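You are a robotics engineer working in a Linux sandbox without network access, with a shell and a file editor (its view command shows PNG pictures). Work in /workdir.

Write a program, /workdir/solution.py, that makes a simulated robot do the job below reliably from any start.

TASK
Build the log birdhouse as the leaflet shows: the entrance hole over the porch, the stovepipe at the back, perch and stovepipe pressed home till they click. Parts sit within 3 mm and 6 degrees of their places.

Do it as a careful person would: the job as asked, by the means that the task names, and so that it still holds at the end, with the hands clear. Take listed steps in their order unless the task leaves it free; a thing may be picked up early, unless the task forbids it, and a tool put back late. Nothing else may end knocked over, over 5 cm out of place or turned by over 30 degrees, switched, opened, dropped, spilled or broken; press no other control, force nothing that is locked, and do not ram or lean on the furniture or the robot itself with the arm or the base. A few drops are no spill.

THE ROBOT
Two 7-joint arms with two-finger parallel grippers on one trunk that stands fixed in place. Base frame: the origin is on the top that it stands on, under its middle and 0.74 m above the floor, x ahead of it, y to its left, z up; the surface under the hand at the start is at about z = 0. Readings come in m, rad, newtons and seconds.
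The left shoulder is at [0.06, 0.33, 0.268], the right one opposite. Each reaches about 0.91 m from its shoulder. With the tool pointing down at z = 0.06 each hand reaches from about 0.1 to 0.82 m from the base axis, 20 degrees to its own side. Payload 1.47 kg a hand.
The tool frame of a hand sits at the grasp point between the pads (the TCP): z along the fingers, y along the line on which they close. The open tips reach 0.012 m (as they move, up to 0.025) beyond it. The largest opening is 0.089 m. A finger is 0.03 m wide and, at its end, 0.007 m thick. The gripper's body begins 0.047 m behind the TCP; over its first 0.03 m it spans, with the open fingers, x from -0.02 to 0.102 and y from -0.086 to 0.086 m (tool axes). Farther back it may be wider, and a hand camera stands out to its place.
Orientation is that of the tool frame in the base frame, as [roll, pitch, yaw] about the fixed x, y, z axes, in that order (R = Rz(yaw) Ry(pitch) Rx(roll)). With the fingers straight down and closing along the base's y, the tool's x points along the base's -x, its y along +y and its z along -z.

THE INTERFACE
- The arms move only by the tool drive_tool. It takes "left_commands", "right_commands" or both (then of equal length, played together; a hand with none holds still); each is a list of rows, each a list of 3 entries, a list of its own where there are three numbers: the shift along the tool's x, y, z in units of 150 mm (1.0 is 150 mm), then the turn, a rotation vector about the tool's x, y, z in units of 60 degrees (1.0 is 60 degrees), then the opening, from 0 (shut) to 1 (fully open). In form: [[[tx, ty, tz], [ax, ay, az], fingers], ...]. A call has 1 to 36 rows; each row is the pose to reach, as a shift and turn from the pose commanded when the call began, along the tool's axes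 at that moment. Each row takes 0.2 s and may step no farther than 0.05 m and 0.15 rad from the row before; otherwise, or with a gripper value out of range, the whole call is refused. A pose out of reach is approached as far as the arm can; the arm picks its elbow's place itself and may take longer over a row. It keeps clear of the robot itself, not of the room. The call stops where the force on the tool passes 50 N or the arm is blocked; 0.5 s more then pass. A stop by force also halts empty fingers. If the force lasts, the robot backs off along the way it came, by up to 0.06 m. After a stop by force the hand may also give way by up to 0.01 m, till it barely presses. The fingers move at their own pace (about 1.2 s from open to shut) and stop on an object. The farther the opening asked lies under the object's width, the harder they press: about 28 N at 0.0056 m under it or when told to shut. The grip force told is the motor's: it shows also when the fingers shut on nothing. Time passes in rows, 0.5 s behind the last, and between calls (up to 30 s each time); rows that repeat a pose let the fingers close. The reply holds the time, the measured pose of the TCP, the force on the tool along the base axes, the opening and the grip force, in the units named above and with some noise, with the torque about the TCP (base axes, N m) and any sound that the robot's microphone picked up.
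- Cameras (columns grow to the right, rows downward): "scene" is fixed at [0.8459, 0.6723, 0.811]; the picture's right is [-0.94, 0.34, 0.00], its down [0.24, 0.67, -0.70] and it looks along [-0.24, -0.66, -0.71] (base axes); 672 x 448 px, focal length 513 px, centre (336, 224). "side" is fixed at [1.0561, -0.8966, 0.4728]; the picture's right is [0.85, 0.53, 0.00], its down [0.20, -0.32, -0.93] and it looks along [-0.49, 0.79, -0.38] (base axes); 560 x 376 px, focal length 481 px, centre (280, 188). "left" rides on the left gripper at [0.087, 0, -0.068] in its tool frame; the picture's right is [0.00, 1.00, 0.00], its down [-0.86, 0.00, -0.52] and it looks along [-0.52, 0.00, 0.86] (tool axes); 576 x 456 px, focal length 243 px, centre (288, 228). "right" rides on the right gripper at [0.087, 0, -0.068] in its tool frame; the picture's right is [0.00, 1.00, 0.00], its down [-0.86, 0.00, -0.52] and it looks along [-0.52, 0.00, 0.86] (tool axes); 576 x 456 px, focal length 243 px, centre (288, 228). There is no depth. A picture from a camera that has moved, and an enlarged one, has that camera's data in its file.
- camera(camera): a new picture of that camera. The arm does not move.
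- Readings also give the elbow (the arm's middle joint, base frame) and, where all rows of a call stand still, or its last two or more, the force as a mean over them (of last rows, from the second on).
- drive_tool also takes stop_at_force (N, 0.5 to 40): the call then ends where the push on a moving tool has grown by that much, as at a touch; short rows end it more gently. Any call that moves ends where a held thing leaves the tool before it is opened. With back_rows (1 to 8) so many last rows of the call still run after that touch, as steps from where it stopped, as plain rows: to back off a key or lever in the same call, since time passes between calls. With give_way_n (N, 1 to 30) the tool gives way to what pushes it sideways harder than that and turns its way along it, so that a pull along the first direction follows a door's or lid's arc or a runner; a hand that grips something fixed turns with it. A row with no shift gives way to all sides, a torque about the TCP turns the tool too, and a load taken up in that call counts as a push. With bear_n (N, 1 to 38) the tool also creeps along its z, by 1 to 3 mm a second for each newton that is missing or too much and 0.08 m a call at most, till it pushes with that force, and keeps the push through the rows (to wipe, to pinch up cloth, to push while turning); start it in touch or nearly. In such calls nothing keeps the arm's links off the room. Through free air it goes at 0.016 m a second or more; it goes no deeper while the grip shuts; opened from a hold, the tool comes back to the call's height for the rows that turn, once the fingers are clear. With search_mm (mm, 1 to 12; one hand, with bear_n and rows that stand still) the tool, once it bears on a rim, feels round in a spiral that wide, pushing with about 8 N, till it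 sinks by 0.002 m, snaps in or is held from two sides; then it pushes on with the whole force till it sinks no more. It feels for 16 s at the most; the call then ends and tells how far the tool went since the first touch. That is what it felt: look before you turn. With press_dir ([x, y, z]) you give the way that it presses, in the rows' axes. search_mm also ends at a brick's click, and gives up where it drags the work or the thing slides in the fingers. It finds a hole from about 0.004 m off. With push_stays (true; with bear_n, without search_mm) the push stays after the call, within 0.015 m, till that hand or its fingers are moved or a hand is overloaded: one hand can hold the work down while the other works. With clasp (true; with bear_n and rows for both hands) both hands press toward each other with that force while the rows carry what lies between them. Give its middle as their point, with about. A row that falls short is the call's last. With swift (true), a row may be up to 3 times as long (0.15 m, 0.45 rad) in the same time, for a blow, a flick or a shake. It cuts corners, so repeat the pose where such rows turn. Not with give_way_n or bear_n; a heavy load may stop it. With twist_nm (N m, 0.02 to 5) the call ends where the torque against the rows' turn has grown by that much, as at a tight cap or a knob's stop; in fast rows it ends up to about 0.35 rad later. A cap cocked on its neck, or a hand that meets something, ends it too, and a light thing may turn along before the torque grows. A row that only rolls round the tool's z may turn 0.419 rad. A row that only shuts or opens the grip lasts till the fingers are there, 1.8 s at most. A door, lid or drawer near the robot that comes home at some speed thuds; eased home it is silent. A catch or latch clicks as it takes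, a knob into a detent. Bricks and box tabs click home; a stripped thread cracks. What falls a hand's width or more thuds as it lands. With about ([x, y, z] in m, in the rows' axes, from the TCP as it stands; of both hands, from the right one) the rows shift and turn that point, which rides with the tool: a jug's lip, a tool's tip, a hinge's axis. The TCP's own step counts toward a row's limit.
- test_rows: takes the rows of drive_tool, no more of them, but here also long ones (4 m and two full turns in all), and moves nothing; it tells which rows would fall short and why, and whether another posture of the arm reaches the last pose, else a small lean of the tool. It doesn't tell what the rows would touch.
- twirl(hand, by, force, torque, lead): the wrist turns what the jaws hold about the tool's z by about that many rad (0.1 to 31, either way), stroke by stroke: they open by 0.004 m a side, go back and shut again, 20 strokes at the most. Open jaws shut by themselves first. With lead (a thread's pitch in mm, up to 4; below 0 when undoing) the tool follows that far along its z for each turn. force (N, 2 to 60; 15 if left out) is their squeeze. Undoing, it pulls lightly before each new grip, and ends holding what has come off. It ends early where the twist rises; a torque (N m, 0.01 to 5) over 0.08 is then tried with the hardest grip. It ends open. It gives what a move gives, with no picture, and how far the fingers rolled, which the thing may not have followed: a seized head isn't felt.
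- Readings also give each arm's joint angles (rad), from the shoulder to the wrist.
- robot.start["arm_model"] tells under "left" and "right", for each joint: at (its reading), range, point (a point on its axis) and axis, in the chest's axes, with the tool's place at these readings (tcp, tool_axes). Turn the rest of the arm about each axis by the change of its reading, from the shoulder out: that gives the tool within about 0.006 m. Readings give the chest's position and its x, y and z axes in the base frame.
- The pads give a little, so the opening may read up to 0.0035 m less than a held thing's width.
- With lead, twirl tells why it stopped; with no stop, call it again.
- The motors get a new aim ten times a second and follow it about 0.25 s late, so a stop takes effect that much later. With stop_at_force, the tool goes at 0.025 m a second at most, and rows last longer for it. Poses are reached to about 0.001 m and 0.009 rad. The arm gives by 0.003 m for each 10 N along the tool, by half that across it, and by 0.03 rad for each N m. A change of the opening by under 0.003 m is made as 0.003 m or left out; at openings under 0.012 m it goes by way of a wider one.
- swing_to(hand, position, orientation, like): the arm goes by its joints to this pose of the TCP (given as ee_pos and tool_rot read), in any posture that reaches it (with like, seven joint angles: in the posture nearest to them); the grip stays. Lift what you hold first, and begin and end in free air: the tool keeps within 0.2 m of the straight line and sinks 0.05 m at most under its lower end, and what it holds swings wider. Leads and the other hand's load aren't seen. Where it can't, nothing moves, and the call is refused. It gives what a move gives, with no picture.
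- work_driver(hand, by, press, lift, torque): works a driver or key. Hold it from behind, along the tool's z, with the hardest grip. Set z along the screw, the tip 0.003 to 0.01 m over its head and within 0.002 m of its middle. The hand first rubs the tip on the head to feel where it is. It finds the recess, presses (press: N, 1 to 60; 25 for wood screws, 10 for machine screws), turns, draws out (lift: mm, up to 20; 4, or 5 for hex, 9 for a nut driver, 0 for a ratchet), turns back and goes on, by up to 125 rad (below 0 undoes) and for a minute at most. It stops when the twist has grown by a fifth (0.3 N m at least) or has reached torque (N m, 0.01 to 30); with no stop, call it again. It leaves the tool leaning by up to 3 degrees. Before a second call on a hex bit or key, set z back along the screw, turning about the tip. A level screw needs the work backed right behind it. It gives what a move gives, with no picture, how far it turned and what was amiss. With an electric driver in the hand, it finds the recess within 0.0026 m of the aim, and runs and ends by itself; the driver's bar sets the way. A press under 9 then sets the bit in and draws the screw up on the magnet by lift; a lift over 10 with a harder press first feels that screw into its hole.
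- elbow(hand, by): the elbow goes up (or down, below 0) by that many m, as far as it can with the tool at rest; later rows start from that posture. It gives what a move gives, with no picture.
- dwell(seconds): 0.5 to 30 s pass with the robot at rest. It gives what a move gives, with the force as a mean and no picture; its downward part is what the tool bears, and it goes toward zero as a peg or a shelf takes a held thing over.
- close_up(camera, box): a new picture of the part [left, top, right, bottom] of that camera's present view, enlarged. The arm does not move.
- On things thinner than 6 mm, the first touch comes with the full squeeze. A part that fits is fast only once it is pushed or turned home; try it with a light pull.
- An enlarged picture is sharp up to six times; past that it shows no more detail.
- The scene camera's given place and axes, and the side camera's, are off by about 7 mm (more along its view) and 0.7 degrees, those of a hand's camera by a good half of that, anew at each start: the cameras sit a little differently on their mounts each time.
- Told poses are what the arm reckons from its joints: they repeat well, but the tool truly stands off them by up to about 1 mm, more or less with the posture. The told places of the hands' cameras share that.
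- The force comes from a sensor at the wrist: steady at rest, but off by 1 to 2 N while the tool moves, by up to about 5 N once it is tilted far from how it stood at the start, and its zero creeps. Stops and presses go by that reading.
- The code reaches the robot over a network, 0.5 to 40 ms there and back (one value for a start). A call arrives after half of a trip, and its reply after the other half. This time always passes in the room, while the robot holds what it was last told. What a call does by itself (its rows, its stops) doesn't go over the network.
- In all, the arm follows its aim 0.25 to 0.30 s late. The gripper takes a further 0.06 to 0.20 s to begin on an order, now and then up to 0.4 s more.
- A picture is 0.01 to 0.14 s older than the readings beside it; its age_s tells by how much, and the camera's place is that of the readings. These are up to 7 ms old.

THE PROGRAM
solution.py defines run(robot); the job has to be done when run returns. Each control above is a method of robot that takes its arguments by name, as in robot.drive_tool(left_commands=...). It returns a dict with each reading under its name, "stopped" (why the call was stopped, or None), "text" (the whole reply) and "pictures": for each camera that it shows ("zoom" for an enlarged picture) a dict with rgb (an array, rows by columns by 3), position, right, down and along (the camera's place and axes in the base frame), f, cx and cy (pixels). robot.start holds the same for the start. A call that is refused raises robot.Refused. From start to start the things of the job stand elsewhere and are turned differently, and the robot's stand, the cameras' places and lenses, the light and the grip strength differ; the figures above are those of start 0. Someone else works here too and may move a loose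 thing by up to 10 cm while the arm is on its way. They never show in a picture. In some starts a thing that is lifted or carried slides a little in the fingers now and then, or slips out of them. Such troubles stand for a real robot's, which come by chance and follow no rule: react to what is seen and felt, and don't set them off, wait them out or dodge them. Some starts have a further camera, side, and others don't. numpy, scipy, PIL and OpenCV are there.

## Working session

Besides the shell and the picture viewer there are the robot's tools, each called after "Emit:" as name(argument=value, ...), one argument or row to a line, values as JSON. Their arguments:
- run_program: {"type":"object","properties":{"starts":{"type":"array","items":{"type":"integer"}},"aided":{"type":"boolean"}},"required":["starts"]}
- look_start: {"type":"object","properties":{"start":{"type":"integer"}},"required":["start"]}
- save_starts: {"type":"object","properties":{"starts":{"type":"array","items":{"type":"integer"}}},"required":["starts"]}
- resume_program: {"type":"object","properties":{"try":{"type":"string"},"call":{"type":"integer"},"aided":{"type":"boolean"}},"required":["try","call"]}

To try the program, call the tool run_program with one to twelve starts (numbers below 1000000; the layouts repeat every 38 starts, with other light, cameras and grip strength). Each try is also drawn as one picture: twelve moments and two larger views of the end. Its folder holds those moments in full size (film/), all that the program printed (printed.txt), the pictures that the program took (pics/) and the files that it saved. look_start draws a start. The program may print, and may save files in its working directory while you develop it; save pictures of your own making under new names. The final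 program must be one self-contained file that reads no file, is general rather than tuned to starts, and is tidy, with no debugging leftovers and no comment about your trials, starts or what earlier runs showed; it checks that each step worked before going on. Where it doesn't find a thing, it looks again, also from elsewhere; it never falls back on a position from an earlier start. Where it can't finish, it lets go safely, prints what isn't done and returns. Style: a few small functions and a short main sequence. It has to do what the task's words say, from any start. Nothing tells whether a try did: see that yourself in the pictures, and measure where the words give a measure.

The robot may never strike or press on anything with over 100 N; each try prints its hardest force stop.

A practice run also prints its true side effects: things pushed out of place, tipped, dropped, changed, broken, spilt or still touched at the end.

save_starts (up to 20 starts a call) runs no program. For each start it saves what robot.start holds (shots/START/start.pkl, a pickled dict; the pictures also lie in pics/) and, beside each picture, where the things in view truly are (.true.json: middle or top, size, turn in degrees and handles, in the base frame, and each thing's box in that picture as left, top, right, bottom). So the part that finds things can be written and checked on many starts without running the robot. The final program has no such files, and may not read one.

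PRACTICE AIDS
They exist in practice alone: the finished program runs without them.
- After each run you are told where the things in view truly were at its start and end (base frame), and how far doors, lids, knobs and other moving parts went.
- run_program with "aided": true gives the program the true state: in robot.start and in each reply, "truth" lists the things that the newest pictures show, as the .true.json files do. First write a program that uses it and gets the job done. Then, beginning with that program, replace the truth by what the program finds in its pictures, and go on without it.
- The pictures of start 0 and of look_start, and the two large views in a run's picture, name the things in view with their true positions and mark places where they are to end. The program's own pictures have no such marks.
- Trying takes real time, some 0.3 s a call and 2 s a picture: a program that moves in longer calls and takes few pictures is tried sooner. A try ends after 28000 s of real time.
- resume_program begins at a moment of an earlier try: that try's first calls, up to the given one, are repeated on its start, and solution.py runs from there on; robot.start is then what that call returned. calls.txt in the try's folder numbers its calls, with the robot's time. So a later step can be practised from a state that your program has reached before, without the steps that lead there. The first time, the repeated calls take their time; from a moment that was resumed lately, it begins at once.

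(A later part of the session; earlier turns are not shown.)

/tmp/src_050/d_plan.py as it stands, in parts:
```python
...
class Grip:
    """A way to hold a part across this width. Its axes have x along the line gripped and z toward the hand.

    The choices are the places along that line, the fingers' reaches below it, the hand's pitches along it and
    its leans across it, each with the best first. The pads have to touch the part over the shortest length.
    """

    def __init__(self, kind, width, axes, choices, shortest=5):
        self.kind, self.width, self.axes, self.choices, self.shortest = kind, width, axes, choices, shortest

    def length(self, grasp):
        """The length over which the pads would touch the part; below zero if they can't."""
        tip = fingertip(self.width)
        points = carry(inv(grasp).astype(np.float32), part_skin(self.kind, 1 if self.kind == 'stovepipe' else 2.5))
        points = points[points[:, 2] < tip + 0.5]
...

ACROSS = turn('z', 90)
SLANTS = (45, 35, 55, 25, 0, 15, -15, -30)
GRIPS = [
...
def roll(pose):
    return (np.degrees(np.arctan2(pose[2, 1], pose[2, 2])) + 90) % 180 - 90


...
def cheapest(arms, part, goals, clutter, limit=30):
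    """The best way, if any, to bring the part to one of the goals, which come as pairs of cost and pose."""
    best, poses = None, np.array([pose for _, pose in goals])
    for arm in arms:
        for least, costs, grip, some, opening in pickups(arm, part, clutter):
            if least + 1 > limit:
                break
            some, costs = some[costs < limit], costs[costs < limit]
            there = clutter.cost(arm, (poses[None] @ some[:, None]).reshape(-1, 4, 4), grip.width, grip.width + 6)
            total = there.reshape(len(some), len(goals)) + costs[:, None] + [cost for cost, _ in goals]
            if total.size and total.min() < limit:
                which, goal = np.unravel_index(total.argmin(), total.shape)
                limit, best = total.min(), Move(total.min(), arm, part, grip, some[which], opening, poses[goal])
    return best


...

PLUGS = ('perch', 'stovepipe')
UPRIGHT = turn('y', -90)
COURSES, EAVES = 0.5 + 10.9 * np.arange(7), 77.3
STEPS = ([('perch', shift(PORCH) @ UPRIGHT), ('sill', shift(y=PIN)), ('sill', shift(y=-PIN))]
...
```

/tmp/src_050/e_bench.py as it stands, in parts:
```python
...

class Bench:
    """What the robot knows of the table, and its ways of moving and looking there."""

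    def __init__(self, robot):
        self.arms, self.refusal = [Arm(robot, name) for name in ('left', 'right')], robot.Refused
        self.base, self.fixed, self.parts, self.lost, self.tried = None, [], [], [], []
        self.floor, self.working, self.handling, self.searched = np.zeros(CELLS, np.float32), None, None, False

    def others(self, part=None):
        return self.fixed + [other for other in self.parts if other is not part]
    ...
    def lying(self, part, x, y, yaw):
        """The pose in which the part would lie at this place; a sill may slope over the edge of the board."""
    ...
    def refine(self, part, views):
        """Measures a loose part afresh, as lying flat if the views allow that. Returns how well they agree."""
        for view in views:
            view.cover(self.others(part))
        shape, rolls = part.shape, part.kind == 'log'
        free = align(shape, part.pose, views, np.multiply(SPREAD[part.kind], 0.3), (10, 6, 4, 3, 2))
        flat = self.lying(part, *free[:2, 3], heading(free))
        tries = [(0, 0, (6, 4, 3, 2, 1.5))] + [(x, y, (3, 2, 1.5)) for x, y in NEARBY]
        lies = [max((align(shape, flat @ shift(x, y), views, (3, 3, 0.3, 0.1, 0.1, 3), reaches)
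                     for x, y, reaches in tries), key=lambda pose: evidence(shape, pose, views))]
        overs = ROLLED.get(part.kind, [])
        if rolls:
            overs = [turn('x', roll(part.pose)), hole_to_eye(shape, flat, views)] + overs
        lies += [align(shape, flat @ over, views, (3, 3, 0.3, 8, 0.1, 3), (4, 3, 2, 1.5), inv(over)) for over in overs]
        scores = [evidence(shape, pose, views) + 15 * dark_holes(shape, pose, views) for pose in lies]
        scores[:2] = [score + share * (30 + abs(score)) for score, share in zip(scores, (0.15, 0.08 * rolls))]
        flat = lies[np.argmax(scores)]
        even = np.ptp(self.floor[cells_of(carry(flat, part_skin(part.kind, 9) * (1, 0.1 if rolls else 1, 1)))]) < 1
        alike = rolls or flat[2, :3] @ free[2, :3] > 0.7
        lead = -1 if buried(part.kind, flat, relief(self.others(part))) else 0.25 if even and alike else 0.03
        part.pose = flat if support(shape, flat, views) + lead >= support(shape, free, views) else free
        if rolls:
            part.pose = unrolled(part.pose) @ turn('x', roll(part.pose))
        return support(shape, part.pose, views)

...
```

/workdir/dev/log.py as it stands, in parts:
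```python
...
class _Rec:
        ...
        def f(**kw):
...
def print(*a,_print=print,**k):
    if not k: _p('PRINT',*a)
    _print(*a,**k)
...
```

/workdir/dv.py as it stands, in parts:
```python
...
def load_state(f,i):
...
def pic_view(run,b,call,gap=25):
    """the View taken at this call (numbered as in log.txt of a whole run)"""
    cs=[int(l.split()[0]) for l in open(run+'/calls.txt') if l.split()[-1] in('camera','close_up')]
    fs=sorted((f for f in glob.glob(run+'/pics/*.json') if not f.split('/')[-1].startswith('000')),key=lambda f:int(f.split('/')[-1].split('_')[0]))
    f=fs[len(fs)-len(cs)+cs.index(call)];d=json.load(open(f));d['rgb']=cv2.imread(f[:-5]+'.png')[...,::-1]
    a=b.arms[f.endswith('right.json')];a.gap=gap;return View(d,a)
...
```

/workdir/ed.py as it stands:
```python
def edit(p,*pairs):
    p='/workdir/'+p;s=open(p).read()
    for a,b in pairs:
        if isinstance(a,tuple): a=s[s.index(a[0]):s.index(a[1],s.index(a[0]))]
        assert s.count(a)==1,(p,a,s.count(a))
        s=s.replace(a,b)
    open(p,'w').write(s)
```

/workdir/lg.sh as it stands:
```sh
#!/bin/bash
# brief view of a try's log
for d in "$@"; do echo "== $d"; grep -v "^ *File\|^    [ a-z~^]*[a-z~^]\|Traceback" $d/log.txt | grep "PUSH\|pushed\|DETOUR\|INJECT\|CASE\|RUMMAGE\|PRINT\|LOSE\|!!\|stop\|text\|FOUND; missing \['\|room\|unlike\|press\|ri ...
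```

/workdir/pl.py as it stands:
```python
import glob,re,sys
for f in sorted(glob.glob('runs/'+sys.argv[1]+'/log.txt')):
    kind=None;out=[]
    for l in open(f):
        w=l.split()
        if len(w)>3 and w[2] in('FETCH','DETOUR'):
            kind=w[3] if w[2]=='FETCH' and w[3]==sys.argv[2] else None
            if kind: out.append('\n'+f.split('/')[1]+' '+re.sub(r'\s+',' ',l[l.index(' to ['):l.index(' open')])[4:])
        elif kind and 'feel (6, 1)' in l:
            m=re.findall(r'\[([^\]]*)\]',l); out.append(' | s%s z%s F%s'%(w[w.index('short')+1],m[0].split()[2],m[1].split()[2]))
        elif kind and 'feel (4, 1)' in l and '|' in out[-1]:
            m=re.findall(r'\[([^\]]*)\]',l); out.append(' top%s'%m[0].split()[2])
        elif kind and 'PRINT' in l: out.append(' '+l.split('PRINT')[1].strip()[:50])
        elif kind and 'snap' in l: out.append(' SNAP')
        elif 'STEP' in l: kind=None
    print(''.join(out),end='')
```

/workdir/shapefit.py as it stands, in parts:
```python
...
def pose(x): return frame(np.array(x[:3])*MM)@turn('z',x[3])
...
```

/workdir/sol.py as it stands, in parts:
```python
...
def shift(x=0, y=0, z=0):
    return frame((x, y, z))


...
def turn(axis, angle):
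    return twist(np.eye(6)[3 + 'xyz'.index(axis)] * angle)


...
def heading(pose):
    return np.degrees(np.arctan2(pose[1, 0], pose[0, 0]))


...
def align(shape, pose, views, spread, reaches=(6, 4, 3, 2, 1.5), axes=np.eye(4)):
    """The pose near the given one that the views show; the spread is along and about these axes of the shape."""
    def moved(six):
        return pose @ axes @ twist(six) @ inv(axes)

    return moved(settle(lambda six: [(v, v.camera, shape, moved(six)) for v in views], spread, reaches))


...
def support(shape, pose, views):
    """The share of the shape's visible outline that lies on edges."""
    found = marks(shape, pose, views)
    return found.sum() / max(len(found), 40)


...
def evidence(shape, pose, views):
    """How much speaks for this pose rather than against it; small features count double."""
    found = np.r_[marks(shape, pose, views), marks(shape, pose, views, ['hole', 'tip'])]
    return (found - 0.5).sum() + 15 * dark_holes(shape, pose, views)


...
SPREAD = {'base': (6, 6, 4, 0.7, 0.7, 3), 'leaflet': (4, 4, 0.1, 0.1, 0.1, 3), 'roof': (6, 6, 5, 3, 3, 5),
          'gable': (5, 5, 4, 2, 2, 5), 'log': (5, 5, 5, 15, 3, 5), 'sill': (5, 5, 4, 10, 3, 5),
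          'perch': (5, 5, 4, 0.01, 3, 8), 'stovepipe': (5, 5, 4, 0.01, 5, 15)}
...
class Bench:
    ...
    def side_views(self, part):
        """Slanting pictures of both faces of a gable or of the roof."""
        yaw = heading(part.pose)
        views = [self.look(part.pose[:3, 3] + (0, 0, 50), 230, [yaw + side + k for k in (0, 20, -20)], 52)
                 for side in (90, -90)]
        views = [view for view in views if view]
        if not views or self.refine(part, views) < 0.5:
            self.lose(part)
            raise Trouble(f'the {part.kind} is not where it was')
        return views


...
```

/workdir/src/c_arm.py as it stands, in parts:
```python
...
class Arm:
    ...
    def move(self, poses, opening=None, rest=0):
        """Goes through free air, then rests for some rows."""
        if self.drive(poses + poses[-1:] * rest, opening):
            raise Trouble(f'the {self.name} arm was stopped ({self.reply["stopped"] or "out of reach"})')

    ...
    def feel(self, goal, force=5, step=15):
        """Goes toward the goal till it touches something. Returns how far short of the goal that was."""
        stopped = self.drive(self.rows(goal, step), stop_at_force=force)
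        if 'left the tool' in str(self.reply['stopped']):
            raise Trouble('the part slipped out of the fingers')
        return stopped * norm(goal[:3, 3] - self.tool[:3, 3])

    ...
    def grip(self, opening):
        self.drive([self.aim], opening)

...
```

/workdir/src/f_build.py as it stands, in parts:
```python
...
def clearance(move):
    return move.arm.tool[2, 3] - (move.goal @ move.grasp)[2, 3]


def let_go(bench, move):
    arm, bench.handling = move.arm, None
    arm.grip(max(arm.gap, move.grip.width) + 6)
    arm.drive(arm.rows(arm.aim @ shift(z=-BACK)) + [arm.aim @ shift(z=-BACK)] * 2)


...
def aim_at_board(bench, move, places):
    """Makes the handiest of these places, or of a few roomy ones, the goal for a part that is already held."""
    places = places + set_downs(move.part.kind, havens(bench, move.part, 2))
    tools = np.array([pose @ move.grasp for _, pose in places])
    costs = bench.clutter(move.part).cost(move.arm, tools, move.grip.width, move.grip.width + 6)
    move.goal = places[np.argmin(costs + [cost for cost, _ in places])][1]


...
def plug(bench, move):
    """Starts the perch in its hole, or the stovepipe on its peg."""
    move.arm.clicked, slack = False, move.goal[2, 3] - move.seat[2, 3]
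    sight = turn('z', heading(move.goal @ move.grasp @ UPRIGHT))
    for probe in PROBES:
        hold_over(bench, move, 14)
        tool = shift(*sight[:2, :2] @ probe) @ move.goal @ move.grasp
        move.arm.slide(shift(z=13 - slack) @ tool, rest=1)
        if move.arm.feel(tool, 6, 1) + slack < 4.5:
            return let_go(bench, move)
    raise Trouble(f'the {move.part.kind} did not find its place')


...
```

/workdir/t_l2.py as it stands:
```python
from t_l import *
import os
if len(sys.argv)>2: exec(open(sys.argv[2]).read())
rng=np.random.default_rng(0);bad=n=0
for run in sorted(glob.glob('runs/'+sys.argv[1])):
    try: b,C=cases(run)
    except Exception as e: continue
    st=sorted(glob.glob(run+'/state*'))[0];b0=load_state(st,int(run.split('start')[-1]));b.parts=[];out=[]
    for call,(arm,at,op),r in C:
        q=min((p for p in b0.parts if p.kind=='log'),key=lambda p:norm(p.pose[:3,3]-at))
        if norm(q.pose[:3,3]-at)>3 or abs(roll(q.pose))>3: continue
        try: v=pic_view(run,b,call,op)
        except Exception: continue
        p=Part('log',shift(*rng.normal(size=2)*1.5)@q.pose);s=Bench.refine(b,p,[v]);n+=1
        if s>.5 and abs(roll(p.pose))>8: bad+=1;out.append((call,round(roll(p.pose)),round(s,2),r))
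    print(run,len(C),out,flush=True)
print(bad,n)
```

```bash
cd /workdir && cp -r src /tmp/src_051 && python3 - <<'E'
from ed import edit
edit('src/f_build.py',
("""        if move.arm.feel(tool, 6, 1) + slack < 4.5:
""","""        move.arm.feel(tool, 6, 1)
        if clearance(move) < 4.5 - slack / 2:
"""),
("arm.grip(max(arm.gap, move.grip.width) + 6)","arm.grip(max(arm.gap + 6, move.grip.release))"),
("move.grip.width, move.grip.width + 6)","move.grip.width, move.grip.release)"))
edit('src/d_plan.py',
("""    its leans across it, each with the best first. The pads have to touch the part over the shortest length.
""","""    its leans across it, each with the best first. The pads have to touch the part over the shortest length.
    To release the perch or the stovepipe, the fingers open wider than its knob or cap.
"""),
("""self.shortest = kind, width, axes, choices, shortest
""","""self.shortest = kind, width, axes, choices, shortest
        self.release = max(width + 6, 28 * (kind in PLUGS))
"""),
("grip.width, grip.width + 6)","grip.width, grip.release)"),
("PLUGS = ('perch', 'stovepipe')\nUPRIGHT","UPRIGHT"),
("ACROSS = turn('z', 90)\n","PLUGS = ('perch', 'stovepipe')\nACROSS = turn('z', 90)\n"))
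edit('src/e_bench.py',
("""class Bench:
""","""def end_to_end(shape, pose, views):
    \"\"\"The pose, or one far along its length that fits clearly better: a long part's sides fit there just as well.\"\"\"
    slid = max((pose @ shift(x) for x in range(-99, 100, 3)), key=lambda other: evidence(shape, other, views))
    return slid if evidence(shape, slid, views) > max(evidence(shape, pose, views), 0) + 15 else pose


class Bench:
"""),
("""        flat = self.lying(part, *free[:2, 3], heading(free))
""","""        if part.kind in ('log', 'sill') and support(shape, free, views) < 0.8:
            free = align(shape, end_to_end(shape, free, views), views, np.multiply(SPREAD[part.kind], 0.3), (3, 2))
        flat = self.lying(part, *free[:2, 3], heading(free))
"""))
E
python3 build.py log && cat > t_e.py <<'E'
from dv import *
run='runs/051_start21';b=load_state(sorted(glob.glob(run+'/state*'))[0],0)
st=[f for f in sorted(glob.glob(run+'/state*')) if f.endswith('0154.pkl')][0];b=load_state(st,0)
p=min((p for p in b.parts if p.kind=='log'),key=lambda p:norm(p.pose[:2,3]-(507,-250)));P=p.pose
for c in (158,160,163,166,220,223):
    v=pic_view(run,b,c,32);p.pose=P;t=time.time();s=b.refine(p,[v]);print(c,round(s,2),p.pose[:3,3],roll(p.pose),time.time()-t)
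E
python3 t_e.py
```

```text
158 1.0 [ 507.69 -251.23   19.73] 5.0452159555902654e-05 0.5127062797546387
160 0.98 [ 503.79 -213.65   19.73] -0.00042107044806982685 0.33069920539855957
163 0.96 [ 503.22 -214.52   19.72] 0.0003883248141818285 0.3162109851837158
166 0.96 [ 503.66 -214.76   19.71] -6.249660503954146e-05 0.31648731231689453
220 0.98 [ 503.79 -212.53   19.73] -6.575829246457943e-06 0.3572070598602295
223 0.9 [ 503.63 -211.85   19.59] 0.0012646720681317447 0.34256696701049805
```

```bash
cd /workdir && for f in runs/03[4-9]*/log.txt runs/04[23]*/log.txt runs/051*/log.txt; do echo "$(basename $(dirname $f)): $(grep -h 'PRINT' $f | grep -v 'END' | sed 's/.*PRINT //; s/the left arm was stopped (stopped in row/STOP/; s/the right arm was stopped (stopped in row/STOP/; s/is not where it was/moved/' | cut -c1-60 | tr '\n' '|' | cut -c1-250)"; done; (python3 t_l2.py '04[2368]*' 2>&1 | tail -1)
```

```text
034_start0: sill: the sill moved|stovepipe: the stovepipe moved|
034_start16: perch: the perch is not in the fingers|sill: the sill moved|
034_start18: sill: the right arm was stopped (stopped (right hand): the h|log: the fingers cannot get at the log|log: the fingers cannot get at the log|log: the fingers cannot get at the log|log: the fingers cannot get at the log|log: the fingers cannot get at th
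034_start9: sill: the sill moved|stovepipe: the stovepipe moved|stovepipe: the stovepipe moved|stovepipe: the stovepipe moved|stovepipe: the stovepipe moved|stovepipe: the stovepipe moved|Stopped: the stovepipe could not be put in. Not put in: stov|
035_start1: log: the log moved|log: the log moved|entrance gable: STOP 2 (left hand): the held thing left the |
035_start11: stovepipe: the stovepipe moved|
035_start12: perch: the perch moved|perch: the perch moved|perch: the perch moved|perch: the perch moved|perch: the perch moved|Stopped: the perch could not be put in. Not put in: perch, s|
035_start5: Stopped: the base was not found. Not put in: perch, sill, si|
035_start7: sill: the sill moved|log: the log did not go all the way down|entrance gable: the gable did not go all the way down|entrance gable: the fingers cannot get at the entrance gable|entrance gable: the fingers cannot get at the entrance gable|entrance gab
035_start8: 
037_start7: 4.52104683986073 [ 0.  -0.1  1. ]|4.2210468398607475|3.7658641050640824 [-0.2 -0.  60.8]|3.8869104996999795 [-0.3 -0.  60.8]|
038_start0: sill: the right arm was stopped (out of reach)|sill: the right arm cannot reach that far|sill: the right arm cannot reach that far|sill: the right arm cannot reach that far|sill: the right arm cannot reach that far|sill: the right arm cannot reach th
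038_start12: 
038_start18: log: the log moved|
038_start5: 
038_start6: 
038_start9: 
039_start0: sill: the fingers met something beside the sill|sill: the sill moved|sill: the fingers cannot get at the sill|sill: the sill moved|sill: the fingers cannot get at the sill|sill: the sill moved|sill: the fingers cannot get at the sill|sill: the sill m
042_start10: 
042_start13: 
042_start14: 
042_start17: log: the log did not go all the way down|
042_start19: log: the log moved|
042_start38: log: the log moved|
043_start39: 
043_start40: 
043_start41: sill: STOP 5 (right hand): the held thing left the tool; the|entrance gable: STOP 3 (left hand): the held thing left the |
043_start42: log: the log moved|entrance gable: the left arm was stopped (stopped (left hand|
043_start45: perch: STOP 2 (left hand): the held thing left the tool; the|
043_start46: sill: the left arm was stopped (stopped (left hand): the hel|sill: the part slipped out of the fingers|sill: the sill was not found|sill: the sill was not found|sill: the sill was not found|sill: the sill was not found|sill: the sill was not found|St
043_start49: plain gable: the gable did not go all the way down|
043_start52: sill: the sill sits oddly in the fingers|log: the log moved|
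051_start20: log: the log moved|plain gable: STOP 4 (left hand): the held thing left the too|
051_start21: log: the log moved|log: the log moved|log: the log moved|log: the log moved|log: the log moved|log: STOP 3 (right hand): the held thing left the tool; the |
051_start22: sill: STOP 6 (left hand): the held thing left the tool; the |log: the fingers met something beside the log|
051_start23: log: the log moved|log: the log moved|log: the log moved|log: the log moved|log: the log moved|stovepipe: the stovepipe is not in its place|stovepipe: the stovepipe was not found|stovepipe: the stovepipe was not found|stovepipe: the stovepipe was not
051_start24: sill: the sill moved|log: STOP 3 (right hand): the held thing left the tool; the |
051_start25: log: the log moved|
0 117
```

Emit:
run_program(
  starts=[58,59,60,61,62,63],
)

```text
start 58: the program ran to its end; ended at 979 s after 654 calls; force stops 0; side effects: none; picture: runs/052_start58/film.png
truly, at the start (base frame, m): split sill log middle [0.686, -0.05, 0.014], turned 90.0 degrees; split sill log middle [0.634, -0.05, 0.014], turned 90.0 degrees; notched log middle [0.708, -0.23, 0.019], turned 66.0 degrees; notched log middle [0.695, -0.502, 0.019], turned -80.0 degrees; notched log middle [0.616, -0.25, 0.02], turned 90.0 degrees; notched log middle [0.616, -0.42, 0.02], turned 90.0 degrees; notched log middle [0.562, -0.25, 0.02], turned 90.0 degrees; notched log middle [0.562, -0.42, 0.02], turned 90.0 degrees; notched log middle [0.508, -0.25, 0.02], turned 90.0 degrees; notched log middle [0.508, -0.42, 0.02], turned 90.0 degrees; notched log middle [0.454, -0.25, 0.02], turned 90.0 degrees; notched log middle [0.454, -0.42, 0.02], turned 90.0 degrees; notched log middle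 [0.319, -0.247, 0.011], turned -74.0 degrees; notched log middle [0.4, -0.42, 0.02], turned 90.0 degrees; entrance gable middle [0.587, 0.097, 0.049], turned 174.0 degrees; plain gable middle [0.465, 0.145, 0.049], turned 180.0 degrees
truly, at the end (base frame, m): split sill log middle [0.465, -0.098, 0.026], turned -180.0 degrees; split sill log middle [0.465, -0.002, 0.026], turned 0.0 degrees; notched log middle [0.465, -0.002, 0.086], turned -180.0 degrees; notched log middle [0.466, -0.097, 0.086], turned 0.0 degrees; notched log middle [0.513, -0.05, 0.054], turned -89.0 degrees; notched log middle [0.418, -0.049, 0.075], turned -90.0 degrees; notched log middle [0.466, -0.001, 0.043], turned 0.0 degrees; notched log middle [0.513, -0.05, 0.075], turned -90.0 degrees; notched log middle [0.514, -0.05, 0.032], turned -89.0 degrees; notched log middle [0.465, -0.098, 0.065], turned -179.0 degrees; notched log middle [0.418, -0.05, 0.032], turned 90.0 degrees; notched log middle [0.465, -0.002, 0.065], turned -179.0 degrees; notched log middle [0.465, -0.098, 0.043], turned -180.0 degrees; notched log middle [0.417, -0.049, 0.054], turned -89.0 degrees; entrance gable middle [0.513, -0.05, 0.126], turned 90.0 degrees; plain gable middle [0.417, -0.049, 0.126], turned 90.0 degrees
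END real 2061 leant 0

start 59: the program ran to its end; ended at 987 s after 645 calls; force stops 0; side effects: none; picture: runs/052_start59/film.png
truly, at the start (base frame, m): split sill log middle [0.689, -0.015, 0.014], turned -78.0 degrees; split sill log middle [0.634, -0.05, 0.014], turned 90.0 degrees; notched log middle [0.69, -0.216, 0.02], turned 115.0 degrees; notched log middle [0.67, -0.42, 0.02], turned 90.0 degrees; notched log middle [0.616, -0.25, 0.02], turned 90.0 degrees; notched log middle [0.616, -0.42, 0.02], turned 90.0 degrees; notched log middle [0.562, -0.25, 0.02], turned 90.0 degrees; notched log middle [0.562, -0.42, 0.02], turned 90.0 degrees; notched log middle [0.508, -0.25, 0.02], turned 90.0 degrees; notched log middle [0.508, -0.42, 0.02], turned 90.0 degrees; notched log middle [0.454, -0.25, 0.02], turned 90.0 degrees; notched log middle [0.454, -0.42, 0.02], turned 90.0 degrees; notched log middle [0.334, -0.228, 0.011], turned -90.0 degrees; notched log middle [0.4, -0.42, 0.02], turned 90.0 degrees; entrance gable middle [0.418, 0.082, 0.049], turned 164.0 degrees; plain gable middle [0.465, 0.145, 0.049], turned -180.0 degrees
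truly, at the end (base frame, m): split sill log middle [0.466, -0.002, 0.026], turned 180.0 degrees; split sill log middle [0.465, -0.097, 0.026], turned 180.0 degrees; notched log middle [0.464, -0.098, 0.043], turned -1.0 degrees; notched log middle [0.417, -0.05, 0.075], turned 89.0 degrees; notched log middle [0.465, -0.002, 0.043], turned 179.0 degrees; notched log middle [0.514, -0.05, 0.075], turned -91.0 degrees; notched log middle [0.465, -0.098, 0.086], turned 180.0 degrees; notched log middle [0.464, -0.098, 0.065], turned 180.0 degrees; notched log middle [0.466, -0.001, 0.086], turned 179.0 degrees; notched log middle [0.514, -0.051, 0.054], turned -91.0 degrees; notched log middle [0.514, -0.05, 0.032], turned -91.0 degrees; notched log middle [0.465, -0.001, 0.065], turned 179.0 degrees; notched log middle [0.417, -0.05, 0.032], turned -90.0 degrees; notched log middle [0.417, -0.05, 0.054], turned -91.0 degrees; entrance gable middle [0.513, -0.05, 0.126], turned 90.0 degrees; plain gable middle [0.417, -0.049, 0.126], turned 89.0 degrees
log: the log is not where it was
END real 1847 leant 0

start 60: the program ran to its end; ended at 1137 s after 771 calls; force stops 0; side effects: none; picture: runs/052_start60/film.png
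truly, at the start (base frame, m): split sill log middle [0.697, 0.065, 0.014], turned 96.0 degrees; split sill log middle [0.634, -0.05, 0.014], turned 90.0 degrees; notched log middle [0.662, -0.248, 0.02], turned 87.0 degrees; notched log middle [0.723, -0.318, 0.011], turned 91.0 degrees; notched log middle [0.616, -0.25, 0.02], turned 90.0 degrees; notched log middle [0.616, -0.42, 0.02], turned 90.0 degrees; notched log middle [0.562, -0.25, 0.02], turned 90.0 degrees; notched log middle [0.562, -0.42, 0.02], turned 90.0 degrees; notched log middle [0.508, -0.25, 0.02], turned 90.0 degrees; notched log middle [0.508, -0.42, 0.02], turned 90.0 degrees; notched log middle [0.454, -0.25, 0.02], turned 90.0 degrees; notched log middle [0.454, -0.42, 0.02], turned 90.0 degrees; notched log middle [0.366, -0.251, 0.02], turned 115.0 degrees; notched log middle [0.4, -0.42, 0.02], turned 90.0 degrees; entrance gable middle [0.454, 0.083, 0.049], turned 179.0 degrees; plain gable middle [0.465, 0.145, 0.049], turned -180.0 degrees
truly, at the end (base frame, m): split sill log middle [0.465, -0.099, 0.026], turned 0.0 degrees; split sill log middle [0.464, -0.002, 0.026], turned 0.0 degrees; notched log middle [0.417, -0.051, 0.054], turned -90.0 degrees; notched log middle [0.465, -0.099, 0.086], turned 0.0 degrees; notched log middle [0.512, -0.051, 0.054], turned 90.0 degrees; notched log middle [0.464, -0.003, 0.086], turned -180.0 degrees; notched log middle [0.465, -0.003, 0.043], turned 0.0 degrees; notched log middle [0.513, -0.051, 0.075], turned -89.0 degrees; notched log middle [0.513, -0.051, 0.032], turned -90.0 degrees; notched log middle [0.465, -0.099, 0.065], turned -180.0 degrees; notched log middle [0.417, -0.051, 0.032], turned 90.0 degrees; notched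 log middle [0.465, -0.002, 0.065], turned -180.0 degrees; notched log middle [0.465, -0.099, 0.043], turned 180.0 degrees; notched log middle [0.417, -0.051, 0.075], turned -90.0 degrees; entrance gable middle [0.513, -0.05, 0.126], turned 90.0 degrees; plain gable middle [0.417, -0.052, 0.126], turned 90.0 degrees
sill: the left arm was stopped (stopped (left hand): the held thing left the tool; the commanded pose is now the measured one)
sill: the fingers met something beside the sill
sill: the sill is not where it was
log: the right arm was stopped (stopped (right hand): the held thing left the tool; the commanded pose is now the measured one)
stovepipe: the left arm was stopped (stopped (left hand): the held thing left the tool; the commanded pose is now the measured one)
END real 2048 leant 2

start 61: the program ran to its end; ended at 1139 s after 711 calls; force stops 0; side effects: none; picture: runs/052_start61/film.png
truly, at the start (base frame, m): split sill log middle [0.715, -0.016, 0.012], turned 100.0 degrees; split sill log middle [0.634, -0.05, 0.014], turned 90.0 degrees; notched log middle [0.67, -0.25, 0.02], turned 90.0 degrees; notched log middle [0.73, -0.48, 0.011], turned -105.0 degrees; notched log middle [0.616, -0.25, 0.02], turned 90.0 degrees; notched log middle [0.616, -0.42, 0.02], turned 90.0 degrees; notched log middle [0.562, -0.25, 0.02], turned 90.0 degrees; notched log middle [0.562, -0.42, 0.02], turned 90.0 degrees; notched log middle [0.508, -0.25, 0.02], turned 90.0 degrees; notched log middle [0.508, -0.42, 0.02], turned 90.0 degrees; notched log middle [0.454, -0.25, 0.02], turned 90.0 degrees; notched log middle [0.454, -0.42, 0.02], turned 90.0 degrees; notched log middle [0.4, -0.25, 0.02], turned 90.0 degrees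; notched log middle [0.4, -0.42, 0.02], turned 90.0 degrees; entrance gable middle [0.562, 0.1, 0.049], turned -1.0 degrees; plain gable middle [0.4, 0.124, 0.049], turned 26.0 degrees
truly, at the end (base frame, m): split sill log middle [0.464, -0.098, 0.026], turned 0.0 degrees; split sill log middle [0.465, -0.002, 0.026], turned 0.0 degrees; notched log middle [0.466, -0.098, 0.043], turned 180.0 degrees; notched log middle [0.417, -0.051, 0.075], turned -90.0 degrees; notched log middle [0.465, -0.002, 0.043], turned 180.0 degrees; notched log middle [0.514, -0.05, 0.075], turned -90.0 degrees; notched log middle [0.465, -0.098, 0.086], turned 0.0 degrees; notched log middle [0.465, -0.098, 0.065], turned 179.0 degrees; notched log middle [0.465, -0.002, 0.086], turned 180.0 degrees; notched log middle [0.514, -0.05, 0.054], turned -90.0 degrees; notched log middle [0.513, -0.05, 0.032], turned 89.0 degrees; notched log middle [0.465, -0.003, 0.065], turned 180.0 degrees; notched log middle [0.417, -0.05, 0.032], turned 90.0 degrees; notched log middle [0.417, -0.051, 0.054], turned -90.0 degrees; entrance gable middle [0.514, -0.05, 0.126], turned -90.0 degrees; plain gable middle [0.417, -0.049, 0.126], turned -91.0 degrees
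sill: the sill is not where it was
log: the log is not where it was
log: the log is not where it was
log: the fingers cannot get at the log
END real 1920 leant 0

start 62: the program ran to its end; ended at 830 s after 592 calls; force stops 0; side effects: none; picture: runs/052_start62/film.png
truly, at the start (base frame, m): split sill log middle [0.686, 0.0, 0.014], turned 90.0 degrees; split sill log middle [0.634, 0.0, 0.014], turned 90.0 degrees; notched log middle [0.67, -0.2, 0.02], turned 90.0 degrees; notched log middle [0.67, -0.37, 0.02], turned 90.0 degrees; notched log middle [0.616, -0.2, 0.02], turned 90.0 degrees; notched log middle [0.616, -0.37, 0.02], turned 90.0 degrees; notched log middle [0.562, -0.2, 0.02], turned 90.0 degrees; notched log middle [0.562, -0.37, 0.02], turned 90.0 degrees; notched log middle [0.508, -0.2, 0.02], turned 90.0 degrees; notched log middle [0.508, -0.37, 0.02], turned 90.0 degrees; notched log middle [0.454, -0.2, 0.02], turned 90.0 degrees; notched log middle [0.454, -0.37, 0.02], turned 90.0 degrees; notched log middle [0.4, -0.2, 0.02], turned 90.0 degrees; notched log middle [0.375, -0.46, 0.018], turned 124.0 degrees; entrance gable middle [0.391, 0.216, 0.049], turned -70.0 degrees; plain gable middle [0.525, 0.243, 0.049], turned 20.0 degrees
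truly, at the end (base frame, m): split sill log middle [0.465, 0.047, 0.026], turned 0.0 degrees; split sill log middle [0.466, -0.048, 0.026], turned -180.0 degrees; notched log middle [0.418, -0.001, 0.054], turned 90.0 degrees; notched log middle [0.465, 0.047, 0.086], turned -180.0 degrees; notched log middle [0.513, -0.001, 0.054], turned 90.0 degrees; notched log middle [0.417, -0.001, 0.075], turned -90.0 degrees; notched log middle [0.465, -0.049, 0.043], turned 0.0 degrees; notched log middle [0.513, 0.0, 0.075], turned -89.0 degrees; notched log middle [0.513, 0.0, 0.032], turned -90.0 degrees; notched log middle [0.465, -0.048, 0.065], turned -179.0 degrees; notched log middle [0.465, 0.047, 0.043], turned 0.0 degrees; notched log middle [0.465, 0.047, 0.065], turned -180.0 degrees; notched log middle [0.417, -0.002, 0.032], turned 90.0 degrees; notched log middle [0.465, -0.048, 0.086], turned -180.0 degrees; entrance gable middle [0.513, -0.001, 0.126], turned -90.0 degrees; plain gable middle [0.417, -0.001, 0.126], turned -90.0 degrees
sill: the sill has slipped too far in the fingers
sill: the left arm was stopped (stopped in row 3 (left hand): the held thing left the tool; the commanded pose is now the measured one)
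END real 1722 leant 0

start 63: the program ran to its end; ended at 870 s after 631 calls; force stops 0; side effects: none; picture: runs/052_start63/film.png
truly, at the start (base frame, m): split sill log middle [0.686, -0.05, 0.014], turned 90.0 degrees; split sill log middle [0.634, -0.05, 0.014], turned 90.0 degrees; notched log middle [0.67, -0.25, 0.02], turned 90.0 degrees; notched log middle [0.67, -0.42, 0.02], turned 90.0 degrees; notched log middle [0.616, -0.25, 0.02], turned 90.0 degrees; notched log middle [0.616, -0.42, 0.02], turned 90.0 degrees; notched log middle [0.562, -0.25, 0.02], turned 90.0 degrees; notched log middle [0.562, -0.42, 0.02], turned 90.0 degrees; notched log middle [0.508, -0.25, 0.02], turned 90.0 degrees; notched log middle [0.508, -0.42, 0.02], turned 90.0 degrees; notched log middle [0.454, -0.25, 0.02], turned 90.0 degrees; notched log middle [0.454, -0.42, 0.02], turned 90.0 degrees; notched log middle [0.368, -0.255, 0.02], turned 87.0 degrees; notched log middle [0.369, -0.418, 0.02], turned -59.0 degrees; entrance gable middle [0.465, 0.085, 0.049], turned -180.0 degrees; plain gable middle [0.465, 0.145, 0.049], turned -180.0 degrees
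truly, at the end (base frame, m): split sill log middle [0.464, -0.002, 0.026], turned 1.0 degrees; split sill log middle [0.466, -0.098, 0.026], turned 1.0 degrees; notched log middle [0.418, -0.051, 0.054], turned -89.0 degrees; notched log middle [0.465, -0.098, 0.086], turned -180.0 degrees; notched log middle [0.514, -0.05, 0.054], turned -89.0 degrees; notched log middle [0.464, -0.002, 0.086], turned -179.0 degrees; notched log middle [0.465, -0.002, 0.043], turned 1.0 degrees; notched log middle [0.514, -0.05, 0.075], turned -89.0 degrees; notched log middle [0.513, -0.05, 0.032], turned -89.0 degrees; notched log middle [0.466, -0.098, 0.065], turned -179.0 degrees; notched log middle [0.417, -0.051, 0.032], turned 91.0 degrees; notched log middle [0.465, -0.002, 0.065], turned -179.0 degrees; notched log middle [0.466, -0.098, 0.043], turned -179.0 degrees; notched log middle [0.417, -0.051, 0.075], turned 91.0 degrees; entrance gable middle [0.513, -0.05, 0.126], turned 90.0 degrees; plain gable middle [0.417, -0.05, 0.126], turned 90.0 degrees
END real 1788 leant 0
```

```bash
cd /workdir && python3 -c "
import cv2;print(cv2.imread('runs/052_start58/film.png').shape)"; ls runs/052_start58/film; python3 pl.py '052*' stovepipe | cut -c1-200; python3 pl.py '052*' perch | cut -c1-170; echo; W=200 N=60 ./lg.sh runs/052_start60 | grep -v "press\|rim\|heard snap\|stop:"; W=200 N=60 ./lg.sh runs/052_start61 | grep -v "press\|rim\|heard snap\|stop:"
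```

```text
(1000, 1280, 3)
00_0s.png
01_29s.png
02_76s.png
03_131s.png
04_190s.png
05_237s.png
06_329s.png
07_407s.png
08_504s.png
09_622s.png
10_868s.png
11_979s.png

052_start58 [410.3 -51.2 189.5] tilt 29/55 G [18. -4. 22.6] | s0.0 z-0.2 F-0.4 top5.5 SNAP END real 2061 leant 0
052_start59 [409.7 -47.8 189.3] tilt 29/55 G [18. 4. 22.6] | s0.0 z0.2 F-1.2 top5.5 SNAP END real 1847 leant 0
052_start60 [409.3 -52.4 189.8] tilt 29/55 G [18. -4. 22.6] stovepipe: the left arm was stopped (stopped (left
052_start60 [409.3 -52.4 189.8] tilt 48/35 G [19.8 0. 20.5] | s0.0 z-0.3 F1.7 top5.8 SNAP END real 2048 leant 2
052_start61 [408.6 -49.5 189.9] tilt 48/35 G [19.8 0. 20.5] | s0.0 z-0.4 F-0.5 top5.1 SNAP END real 1920 leant 0
052_start62 [409.6 -2.2 189.8] tilt 29/55 G [18. 4. 22.6] | s0.0 z0.2 F1.5 top5.5 SNAP END real 1722 leant 0
052_start63 [411.5 -52.1 189.5] tilt 29/55 G [18. 4. 22.6] | s5.4 z5.4 F-0.1 | s5.5 z5.5 F-0.8 | s0.0 z0.1 F-1.4 top5.7 SNAP END real 1788 leant 0

052_start58 [564.6 -49.9 20. ] tilt 32/55 G [33. 0. 20.9] | s0.0 z0.3 F1.4 top5.2 SNAP
052_start59 [564.6 -49.6 20. ] tilt 24/65 G [44.8 -4.1 23.2] | s6.5 z6.5 F-2.4 | s8.6 z8.6 F-1.7 | s0.0 z0.5 F-2.3 top4.5 SNAP
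052_start60 [564.7 -50.6 20. ] tilt 32/55 G [41. -0. 20.9] | s0.0 z0.5 F1.5 top5.7 SNAP
052_start61 [563.8 -50.7 19.9] tilt 42/45 G [45. -0. 20.] | s0.0 z0.8 F-0.3 top3.2 SNAP
052_start62 [565.3 -1.4 20. ] tilt 32/55 G [33. 0. 20.9] | s0.0 z0.3 F1.5 top5.3 SNAP
052_start63 [566.7 -49. 20. ] tilt 32/55 G [49. -0. 20.9] | s9.0 z9. F0. | s8.9 z8.9 F0.2 | s8.7 z8.6 F0.3 | s0.0 z0.2 F-0.4 top4.5 SNAP

== runs/052_start60
 126  201s DETOUR sill left w22 cost 24.6 at [697.5  64.5   6.2] to [570. 240.   9.] tilt 12/13 G [48.6 -2.5 28.6] open 32 real 381
 135  221s    room 1.06 [0.387, 0.89, -0.229, 1.185, 0.443, 1.133, 1.721]
 137  223s    room 1.01 [0.394, 0.932, -0.213, 1.213, 0.459, 1.059, 1.7]
 138  225s    room 1.00 [0.394, 0.942, -0.211, 1.213, 0.461, 1.047, 1.698]
 139  226s    room 1.00 [0.394, 0.942, -0.211, 1.211, 0.461, 1.042, 1.696]
 140  228s    room 1.03 [0.396, 0.92, -0.215, 1.21, 0.456, 1.072, 1.705]
 143  232s    unlike [0.363, 0.703, -0.302, 1.3, 0.365, 1.314, 1.096] [0.41, 0.55, -0.41, 1.55, 0.27, 1.28, 0.46]
 143  232s PRINT sill: the left arm was stopped (stopped (left hand): the held thing left the tool; the commanded pose is now the measured one)
 143  232s LOSE sill [636.8 153.4 114.8]
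 157  248s DETOUR sill right w22 cost 44.1 at [651.9 129.8  14.9] to [580. 220.  13.] tilt 45/40 G [-60.    2.4  27.6] open 27 real 448
 165  281s    room 1.07 [0.421, 0.939, -0.103, 1.257, 1.033, 1.082, -1.384]
 167  283s    !! the right upper arm leant on something, up to 5 N [0.45, 0.998, -0.08, 1.223, 1.049, 1.023, -1.374]
 167  283s    room 1.01 [0.45, 0.998, -0.08, 1.223, 1.049, 1.023, -1.374]
 168  285s    !! the right upper arm leant on something, up to 10 N [0.452, 1.002, -0.079, 1.22, 1.049, 1.018, -1.374]
 168  285s    room 1.00 [0.452, 1.002, -0.079, 1.22, 1.049, 1.018, -1.374]
 168  285s PRINT sill: the fingers met something beside the sill
 168  285s LOSE sill [652.9 128.7  16.7]
 169  286s    room 1.01 [0.452, 0.998, -0.077, 1.225, 1.051, 1.016, -1.375]
 170  287s    room 1.08 [0.414, 0.93, -0.091, 1.265, 1.025, 1.07, -1.377]
 187  310s DETOUR sill right w22 cost 39.5 at [651.7 129.5  14.9] to [580. 140.  13.] tilt 42/42 G [-25.    7.2  26.8] open 32 real 520
 197  344s    room 1.04 [0.494, 0.981, -0.003, 1.253, 0.983, 0.805, -1.407]
 198  346s    room 1.02 [0.497, 0.995, -0.002, 1.237, 0.981, 0.798, -1.401]
 199  348s    room 1.01 [0.497, 1.002, -0.005, 1.225, 0.976, 0.808, -1.388]
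 200  350s    room 1.05 [0.497, 0.97, -0.007, 1.243, 0.967, 0.82, -1.374]
 222  378s PRINT sill: the sill is not where it was
 527  778s DETOUR log right w22 cost 21.9 at [ 722.3 -318.4   10.6] to [ 560.  -390.    19.8] tilt 15/15 G [-5.2 -0.  24. ] open 32 real 1230
 534  798s    room 1.05 [0.304, 0.932, -0.319, 1.262, -0.014, 0.997, -1.47]
 535  799s    room 1.04 [0.302, 0.934, -0.318, 1.264, -0.012, 0.993, -1.471]
 536  800s    room 1.04 [0.298, 0.937, -0.316, 1.26, -0.012, 0.995, -1.473]
 537  802s    room 1.06 [0.3, 0.918, -0.318, 1.26, -0.016, 1.011, -1.475]
 559  828s    !! heard thud
 559  828s PRINT log: the right arm was stopped (stopped (right hand): the held thing left the tool; the commanded pose is now the measured one)
 559  828s LOSE log [ 509.5 -172.6  119.3]
 702 1019s    !! heard thud
 702 1019s PRINT stovepipe: the left arm was stopped (stopped (left hand): the held thing left the tool; the commanded pose is now the measured one)
 702 1019s LOSE stovepipe [574.8 156.7 175.4]
 716 1035s DETOUR stovepipe left w16 cost 10.0 at [655.4 230.1  15.4] to [560.  300.   15.4] tilt 8/8 G [ 6.8  0.  21. ] open 26 real 1831
 771 1137s PRINT END real 2048 leant 2
== runs/052_start61
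 118  248s PUSH sill [710.9 -18.4   6.9] head 100 roll 17 1 None
 122  252s  pushed sill [714.3 -16.2   6.1] head 100 roll 15 1 the sill is not where it was
 122  252s PRINT sill: the sill is not where it was
 122  252s PUSH sill [714.3 -16.2   6.1] head 100 roll 15 1 None
 131  265s LOSE sill [714.2 -16.    6.2]
 139  279s  pushed sill [714.2 -16.    6.2] head 100 roll 15 1 True
 139  279s DETOUR sill left w22 cost 5.0 at [631.5 -50.8   8.9] to [560. 210.   9.] tilt 0/0 G [35.   0.  26.9] open 32 real 493
 189  360s DETOUR sill left w22 cost 8.1 at [698.4 -15.4   9. ] to [600. 230.   9.] tilt 0/0 G [55.   0.  26.9] open 32 real 586
 244  442s PRINT log: the log is not where it was
 466  766s DETOUR log right w22 cost 36.2 at [ 728.3 -479.9   10.8] to [ 580.  -390.    23.8] tilt 26/39 G [ 49.8 -22.    9.5] open 32 real 1186
 474  793s    room 1.02 [0.284, 0.838, -0.447, 1.613, -0.066, 0.456, -1.203]
 475  794s    room 1.01 [0.278, 0.846, -0.443, 1.606, -0.065, 0.452, -1.204]
 476  796s    room 1.01 [0.278, 0.846, -0.443, 1.606, -0.065, 0.45, -1.204]
 477  798s    room 1.03 [0.279, 0.824, -0.445, 1.606, -0.07, 0.471, -1.208]
 494  822s PRINT log: the log is not where it was
 517  857s PUSH log [ 506.4 -249.9   19.5] head 90 roll -0 0 None
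 517  857s  pushed log [ 506.4 -249.9   19.5] head 90 roll -0 0 False
 517  857s PUSH log [ 506.4 -250.2   18.5] head 90 roll -2 0 None
 517  857s  pushed log [ 506.4 -250.2   18.5] head 90 roll -2 0 False
 517  857s LOSE log [ 506.4 -249.9   19.5]
 517  857s PRINT log: the fingers cannot get at the log
 711 1139s PRINT END real 1920 leant 0
```

View /workdir/runs/052_start60/film.png

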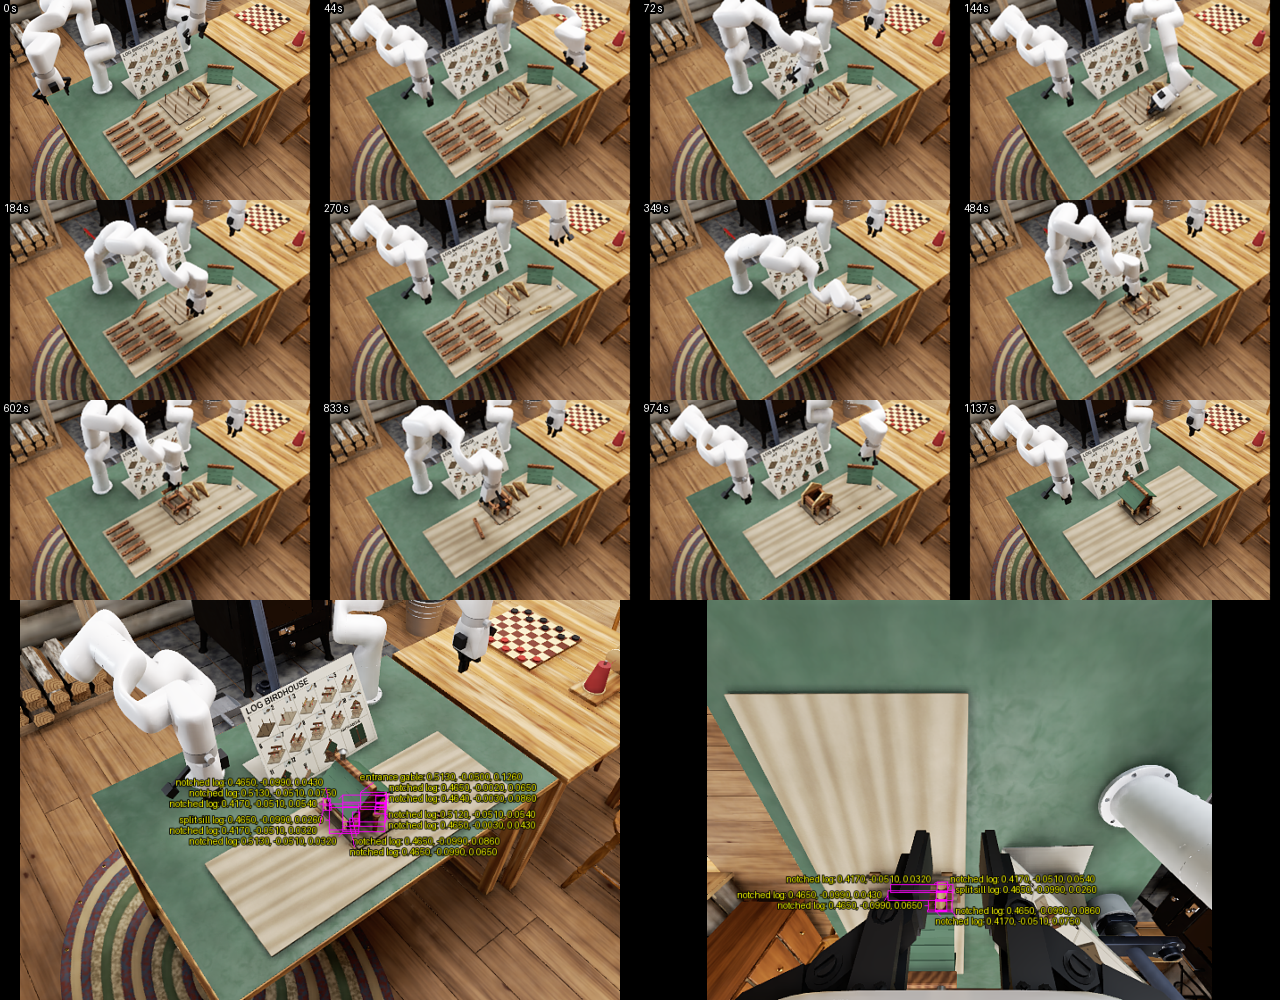

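```bash
cd /workdir && grep -n "refine\|FETCH\|DETOUR\|PRINT\|LOSE\|FOUND" runs/052_start61/log.txt | awk -F: '{print $2}' | awk '$1>=238 && $1<=256 || $1>=466 && $1<=545' | cut -c1-190; grep "FOUND" runs/052_start61/log.txt | head -1 | cut -c1-600
```

```text
 244  442s  refine log sup 0.93 [28.2 -6.4  0.2  0.   0.  -0.1] z 19.7 roll 0
 244  442s PRINT log
 244  442s FETCH log right w22 cost 3.5 at [ 459.6 -221.2   19.7] to [511.8 -50.5  31.4] tilt 17/17 G [-5.2  3.3 23.8] open 32 real 683
 247  449s  refine log sup 0.89 [ 1.  -0.1 -0.   0.  -0.  -0.1] z 19.7 roll 0
 466  766s DETOUR log right w22 cost 36.2 at [ 728.3 -479.9   10.8] to [ 580.  -390.    23.8] tilt 26/39 G [ 49.8 -22.    9.5] open 32 real 1186
 471  789s  refine log sup 0.86 [ 0.9 -0.  -0.5 -1.5 -0.   0. ] z 10.8 roll -89
 473  791s  refine log sup 0.83 [ 0.4 -0.   0.1  0.8 -0.2  0. ] z 10.8 roll -88
 490  812s FETCH log right w22 cost 1.9 at [ 580.  -390.    23.8] to [415.8 -50.   75. ] tilt 0/30 G [  0.  -10.9  18.9] open 32 real 1241
 494  822s  refine log sup 0.95 [ -0.7   6.4  -0.9 -15.4   0.1  -0.1] z 19.8 roll -45
 494  822s PRINT log
 494  822s FETCH log right w22 cost 4.1 at [ 585.1 -389.3   19.8] to [415.8 -50.   75. ] tilt 15/30 G [  0.  -11.1  18.8] open 32 real 1254
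 497  830s  refine log sup 0.94 [-0.2  0.3  0.2  1.6 -0.   0. ] z 19.7 roll -44
 517  857s LOSE log [ 506.4 -249.9   19.5]
 517  857s PRINT log
 530  895s FOUND; missing [] [('lo', 559, -250, 19, 0)]
 530  895s FETCH log right w22 cost 1.2 at [ 506.4 -250.2   18.5] to [464.1  -2.2  85.9] tilt 0/2 G [-0.  -0.6 19.4] open 32 real 1364
 533  910s  refine log sup 0.89 [-0.1  0.2  1.2  1.9 -0.3  0.2] z 19.7 roll -0
 535  911s  refine log sup 0.87 [-1.3 -0.1  0.  -0.   0.   0. ] z 19.7 roll -0
  86  168s FOUND; missing [] [('lo', 399, -421, 20, 0), ('lo', 613, -420, 20, 0), ('lo', 560, -420, 20, 0), ('lo', 506, -420, 20, 0), ('lo', 668, -250, 20, 0), ('lo', 452, -421, 20, 0), ('lo', 614, -250, 20, 0), ('lo', 453, -249, 20, 0), ('lo', 506, -250, 19, 0), ('lo', 399, -250, 20, 0), ('lo', 506, -250, 19, -2), ('ga', 561, 99, 20, 0), ('ro', 393, 333, 4, -3), ('ga', 398, 123, 20, 0), ('lo', 728, -480, 11, -88), ('pe', 506, 136, 16, 0), ('si', 711, -18, 7, 17), ('st', 611, 287, 15, 0), ('si', 632, -51, 9, 0)]
```

```bash
cd /workdir && grep -h -A1 "leant on" runs/0[345]*/log.txt | grep -v "^--" | cut -c1-150 | tail -50; ls t_*.py
```

```text
 134  221s    !! the left upper arm leant on something, up to 12 N [0.387, 0.965, -0.143, 1.194, 0.642, 0.949, -1.484]
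 134  221s    room 0.99 [0.387, 0.965, -0.143, 1.194, 0.642, 0.949, -1.484]
 135  223s    !! the left upper arm leant on something, up to 16 N [0.389, 0.977, -0.14, 1.187, 0.642, 0.942, -1.482]
 135  223s    room 0.97 [0.389, 0.977, -0.14, 1.187, 0.642, 0.942, -1.482]
 136  224s    !! the left upper arm leant on something, up to 16 N [0.391, 0.97, -0.14, 1.197, 0.646, 0.934, -1.478]
 136  224s    room 0.98 [0.391, 0.97, -0.14, 1.197, 0.646, 0.934, -1.478]
 137  226s    !! the left upper arm leant on something, up to 19 N [0.414, 0.951, -0.182, 1.204, 0.674, 0.96, -1.484]
 137  226s    room 1.01 [0.414, 0.951, -0.182, 1.204, 0.674, 0.96, -1.484]
 136  229s    !! the right upper arm leant on something, up to 5 N [0.463, 0.944, -0.134, 1.211, 0.372, 0.948, 1.751]
 136  229s  feel (4, 1) short 3.2 [0.6 0.6 3.1] F [ 0.  -0.2  0.5]
 137  231s    !! the right upper arm leant on something, up to 8 N [0.463, 0.941, -0.134, 1.218, 0.372, 0.944, 1.749]
 138  232s    !! the right upper arm leant on something, up to 7 N [0.461, 0.913, -0.134, 1.234, 0.374, 0.948, 1.745]
 139  232s  inhand None gap 22.0 sup 0.90 slip [-0.2 -0.  -1.7 -0.1 -0.6 -0.1] vs goal [-221.3  -45.8   -0.9   -0.8   -0.5  -90.4]
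 167  283s    !! the right upper arm leant on something, up to 5 N [0.45, 0.998, -0.08, 1.223, 1.049, 1.023, -1.374]
 167  283s    room 1.01 [0.45, 0.998, -0.08, 1.223, 1.049, 1.023, -1.374]
 168  285s    !! the right upper arm leant on something, up to 10 N [0.452, 1.002, -0.079, 1.22, 1.049, 1.018, -1.374]
 168  285s    room 1.00 [0.452, 1.002, -0.079, 1.22, 1.049, 1.018, -1.374]
t_b.py
t_b2.py
t_c.py
t_col.py
t_d.py
t_e.py
t_f.py
t_g.py
t_h.py
t_ik.py
t_ik2.py
t_k.py
t_l.py
t_l2.py
t_p.py
t_q.py
t_r.py
t_s.py
t_v.py
```

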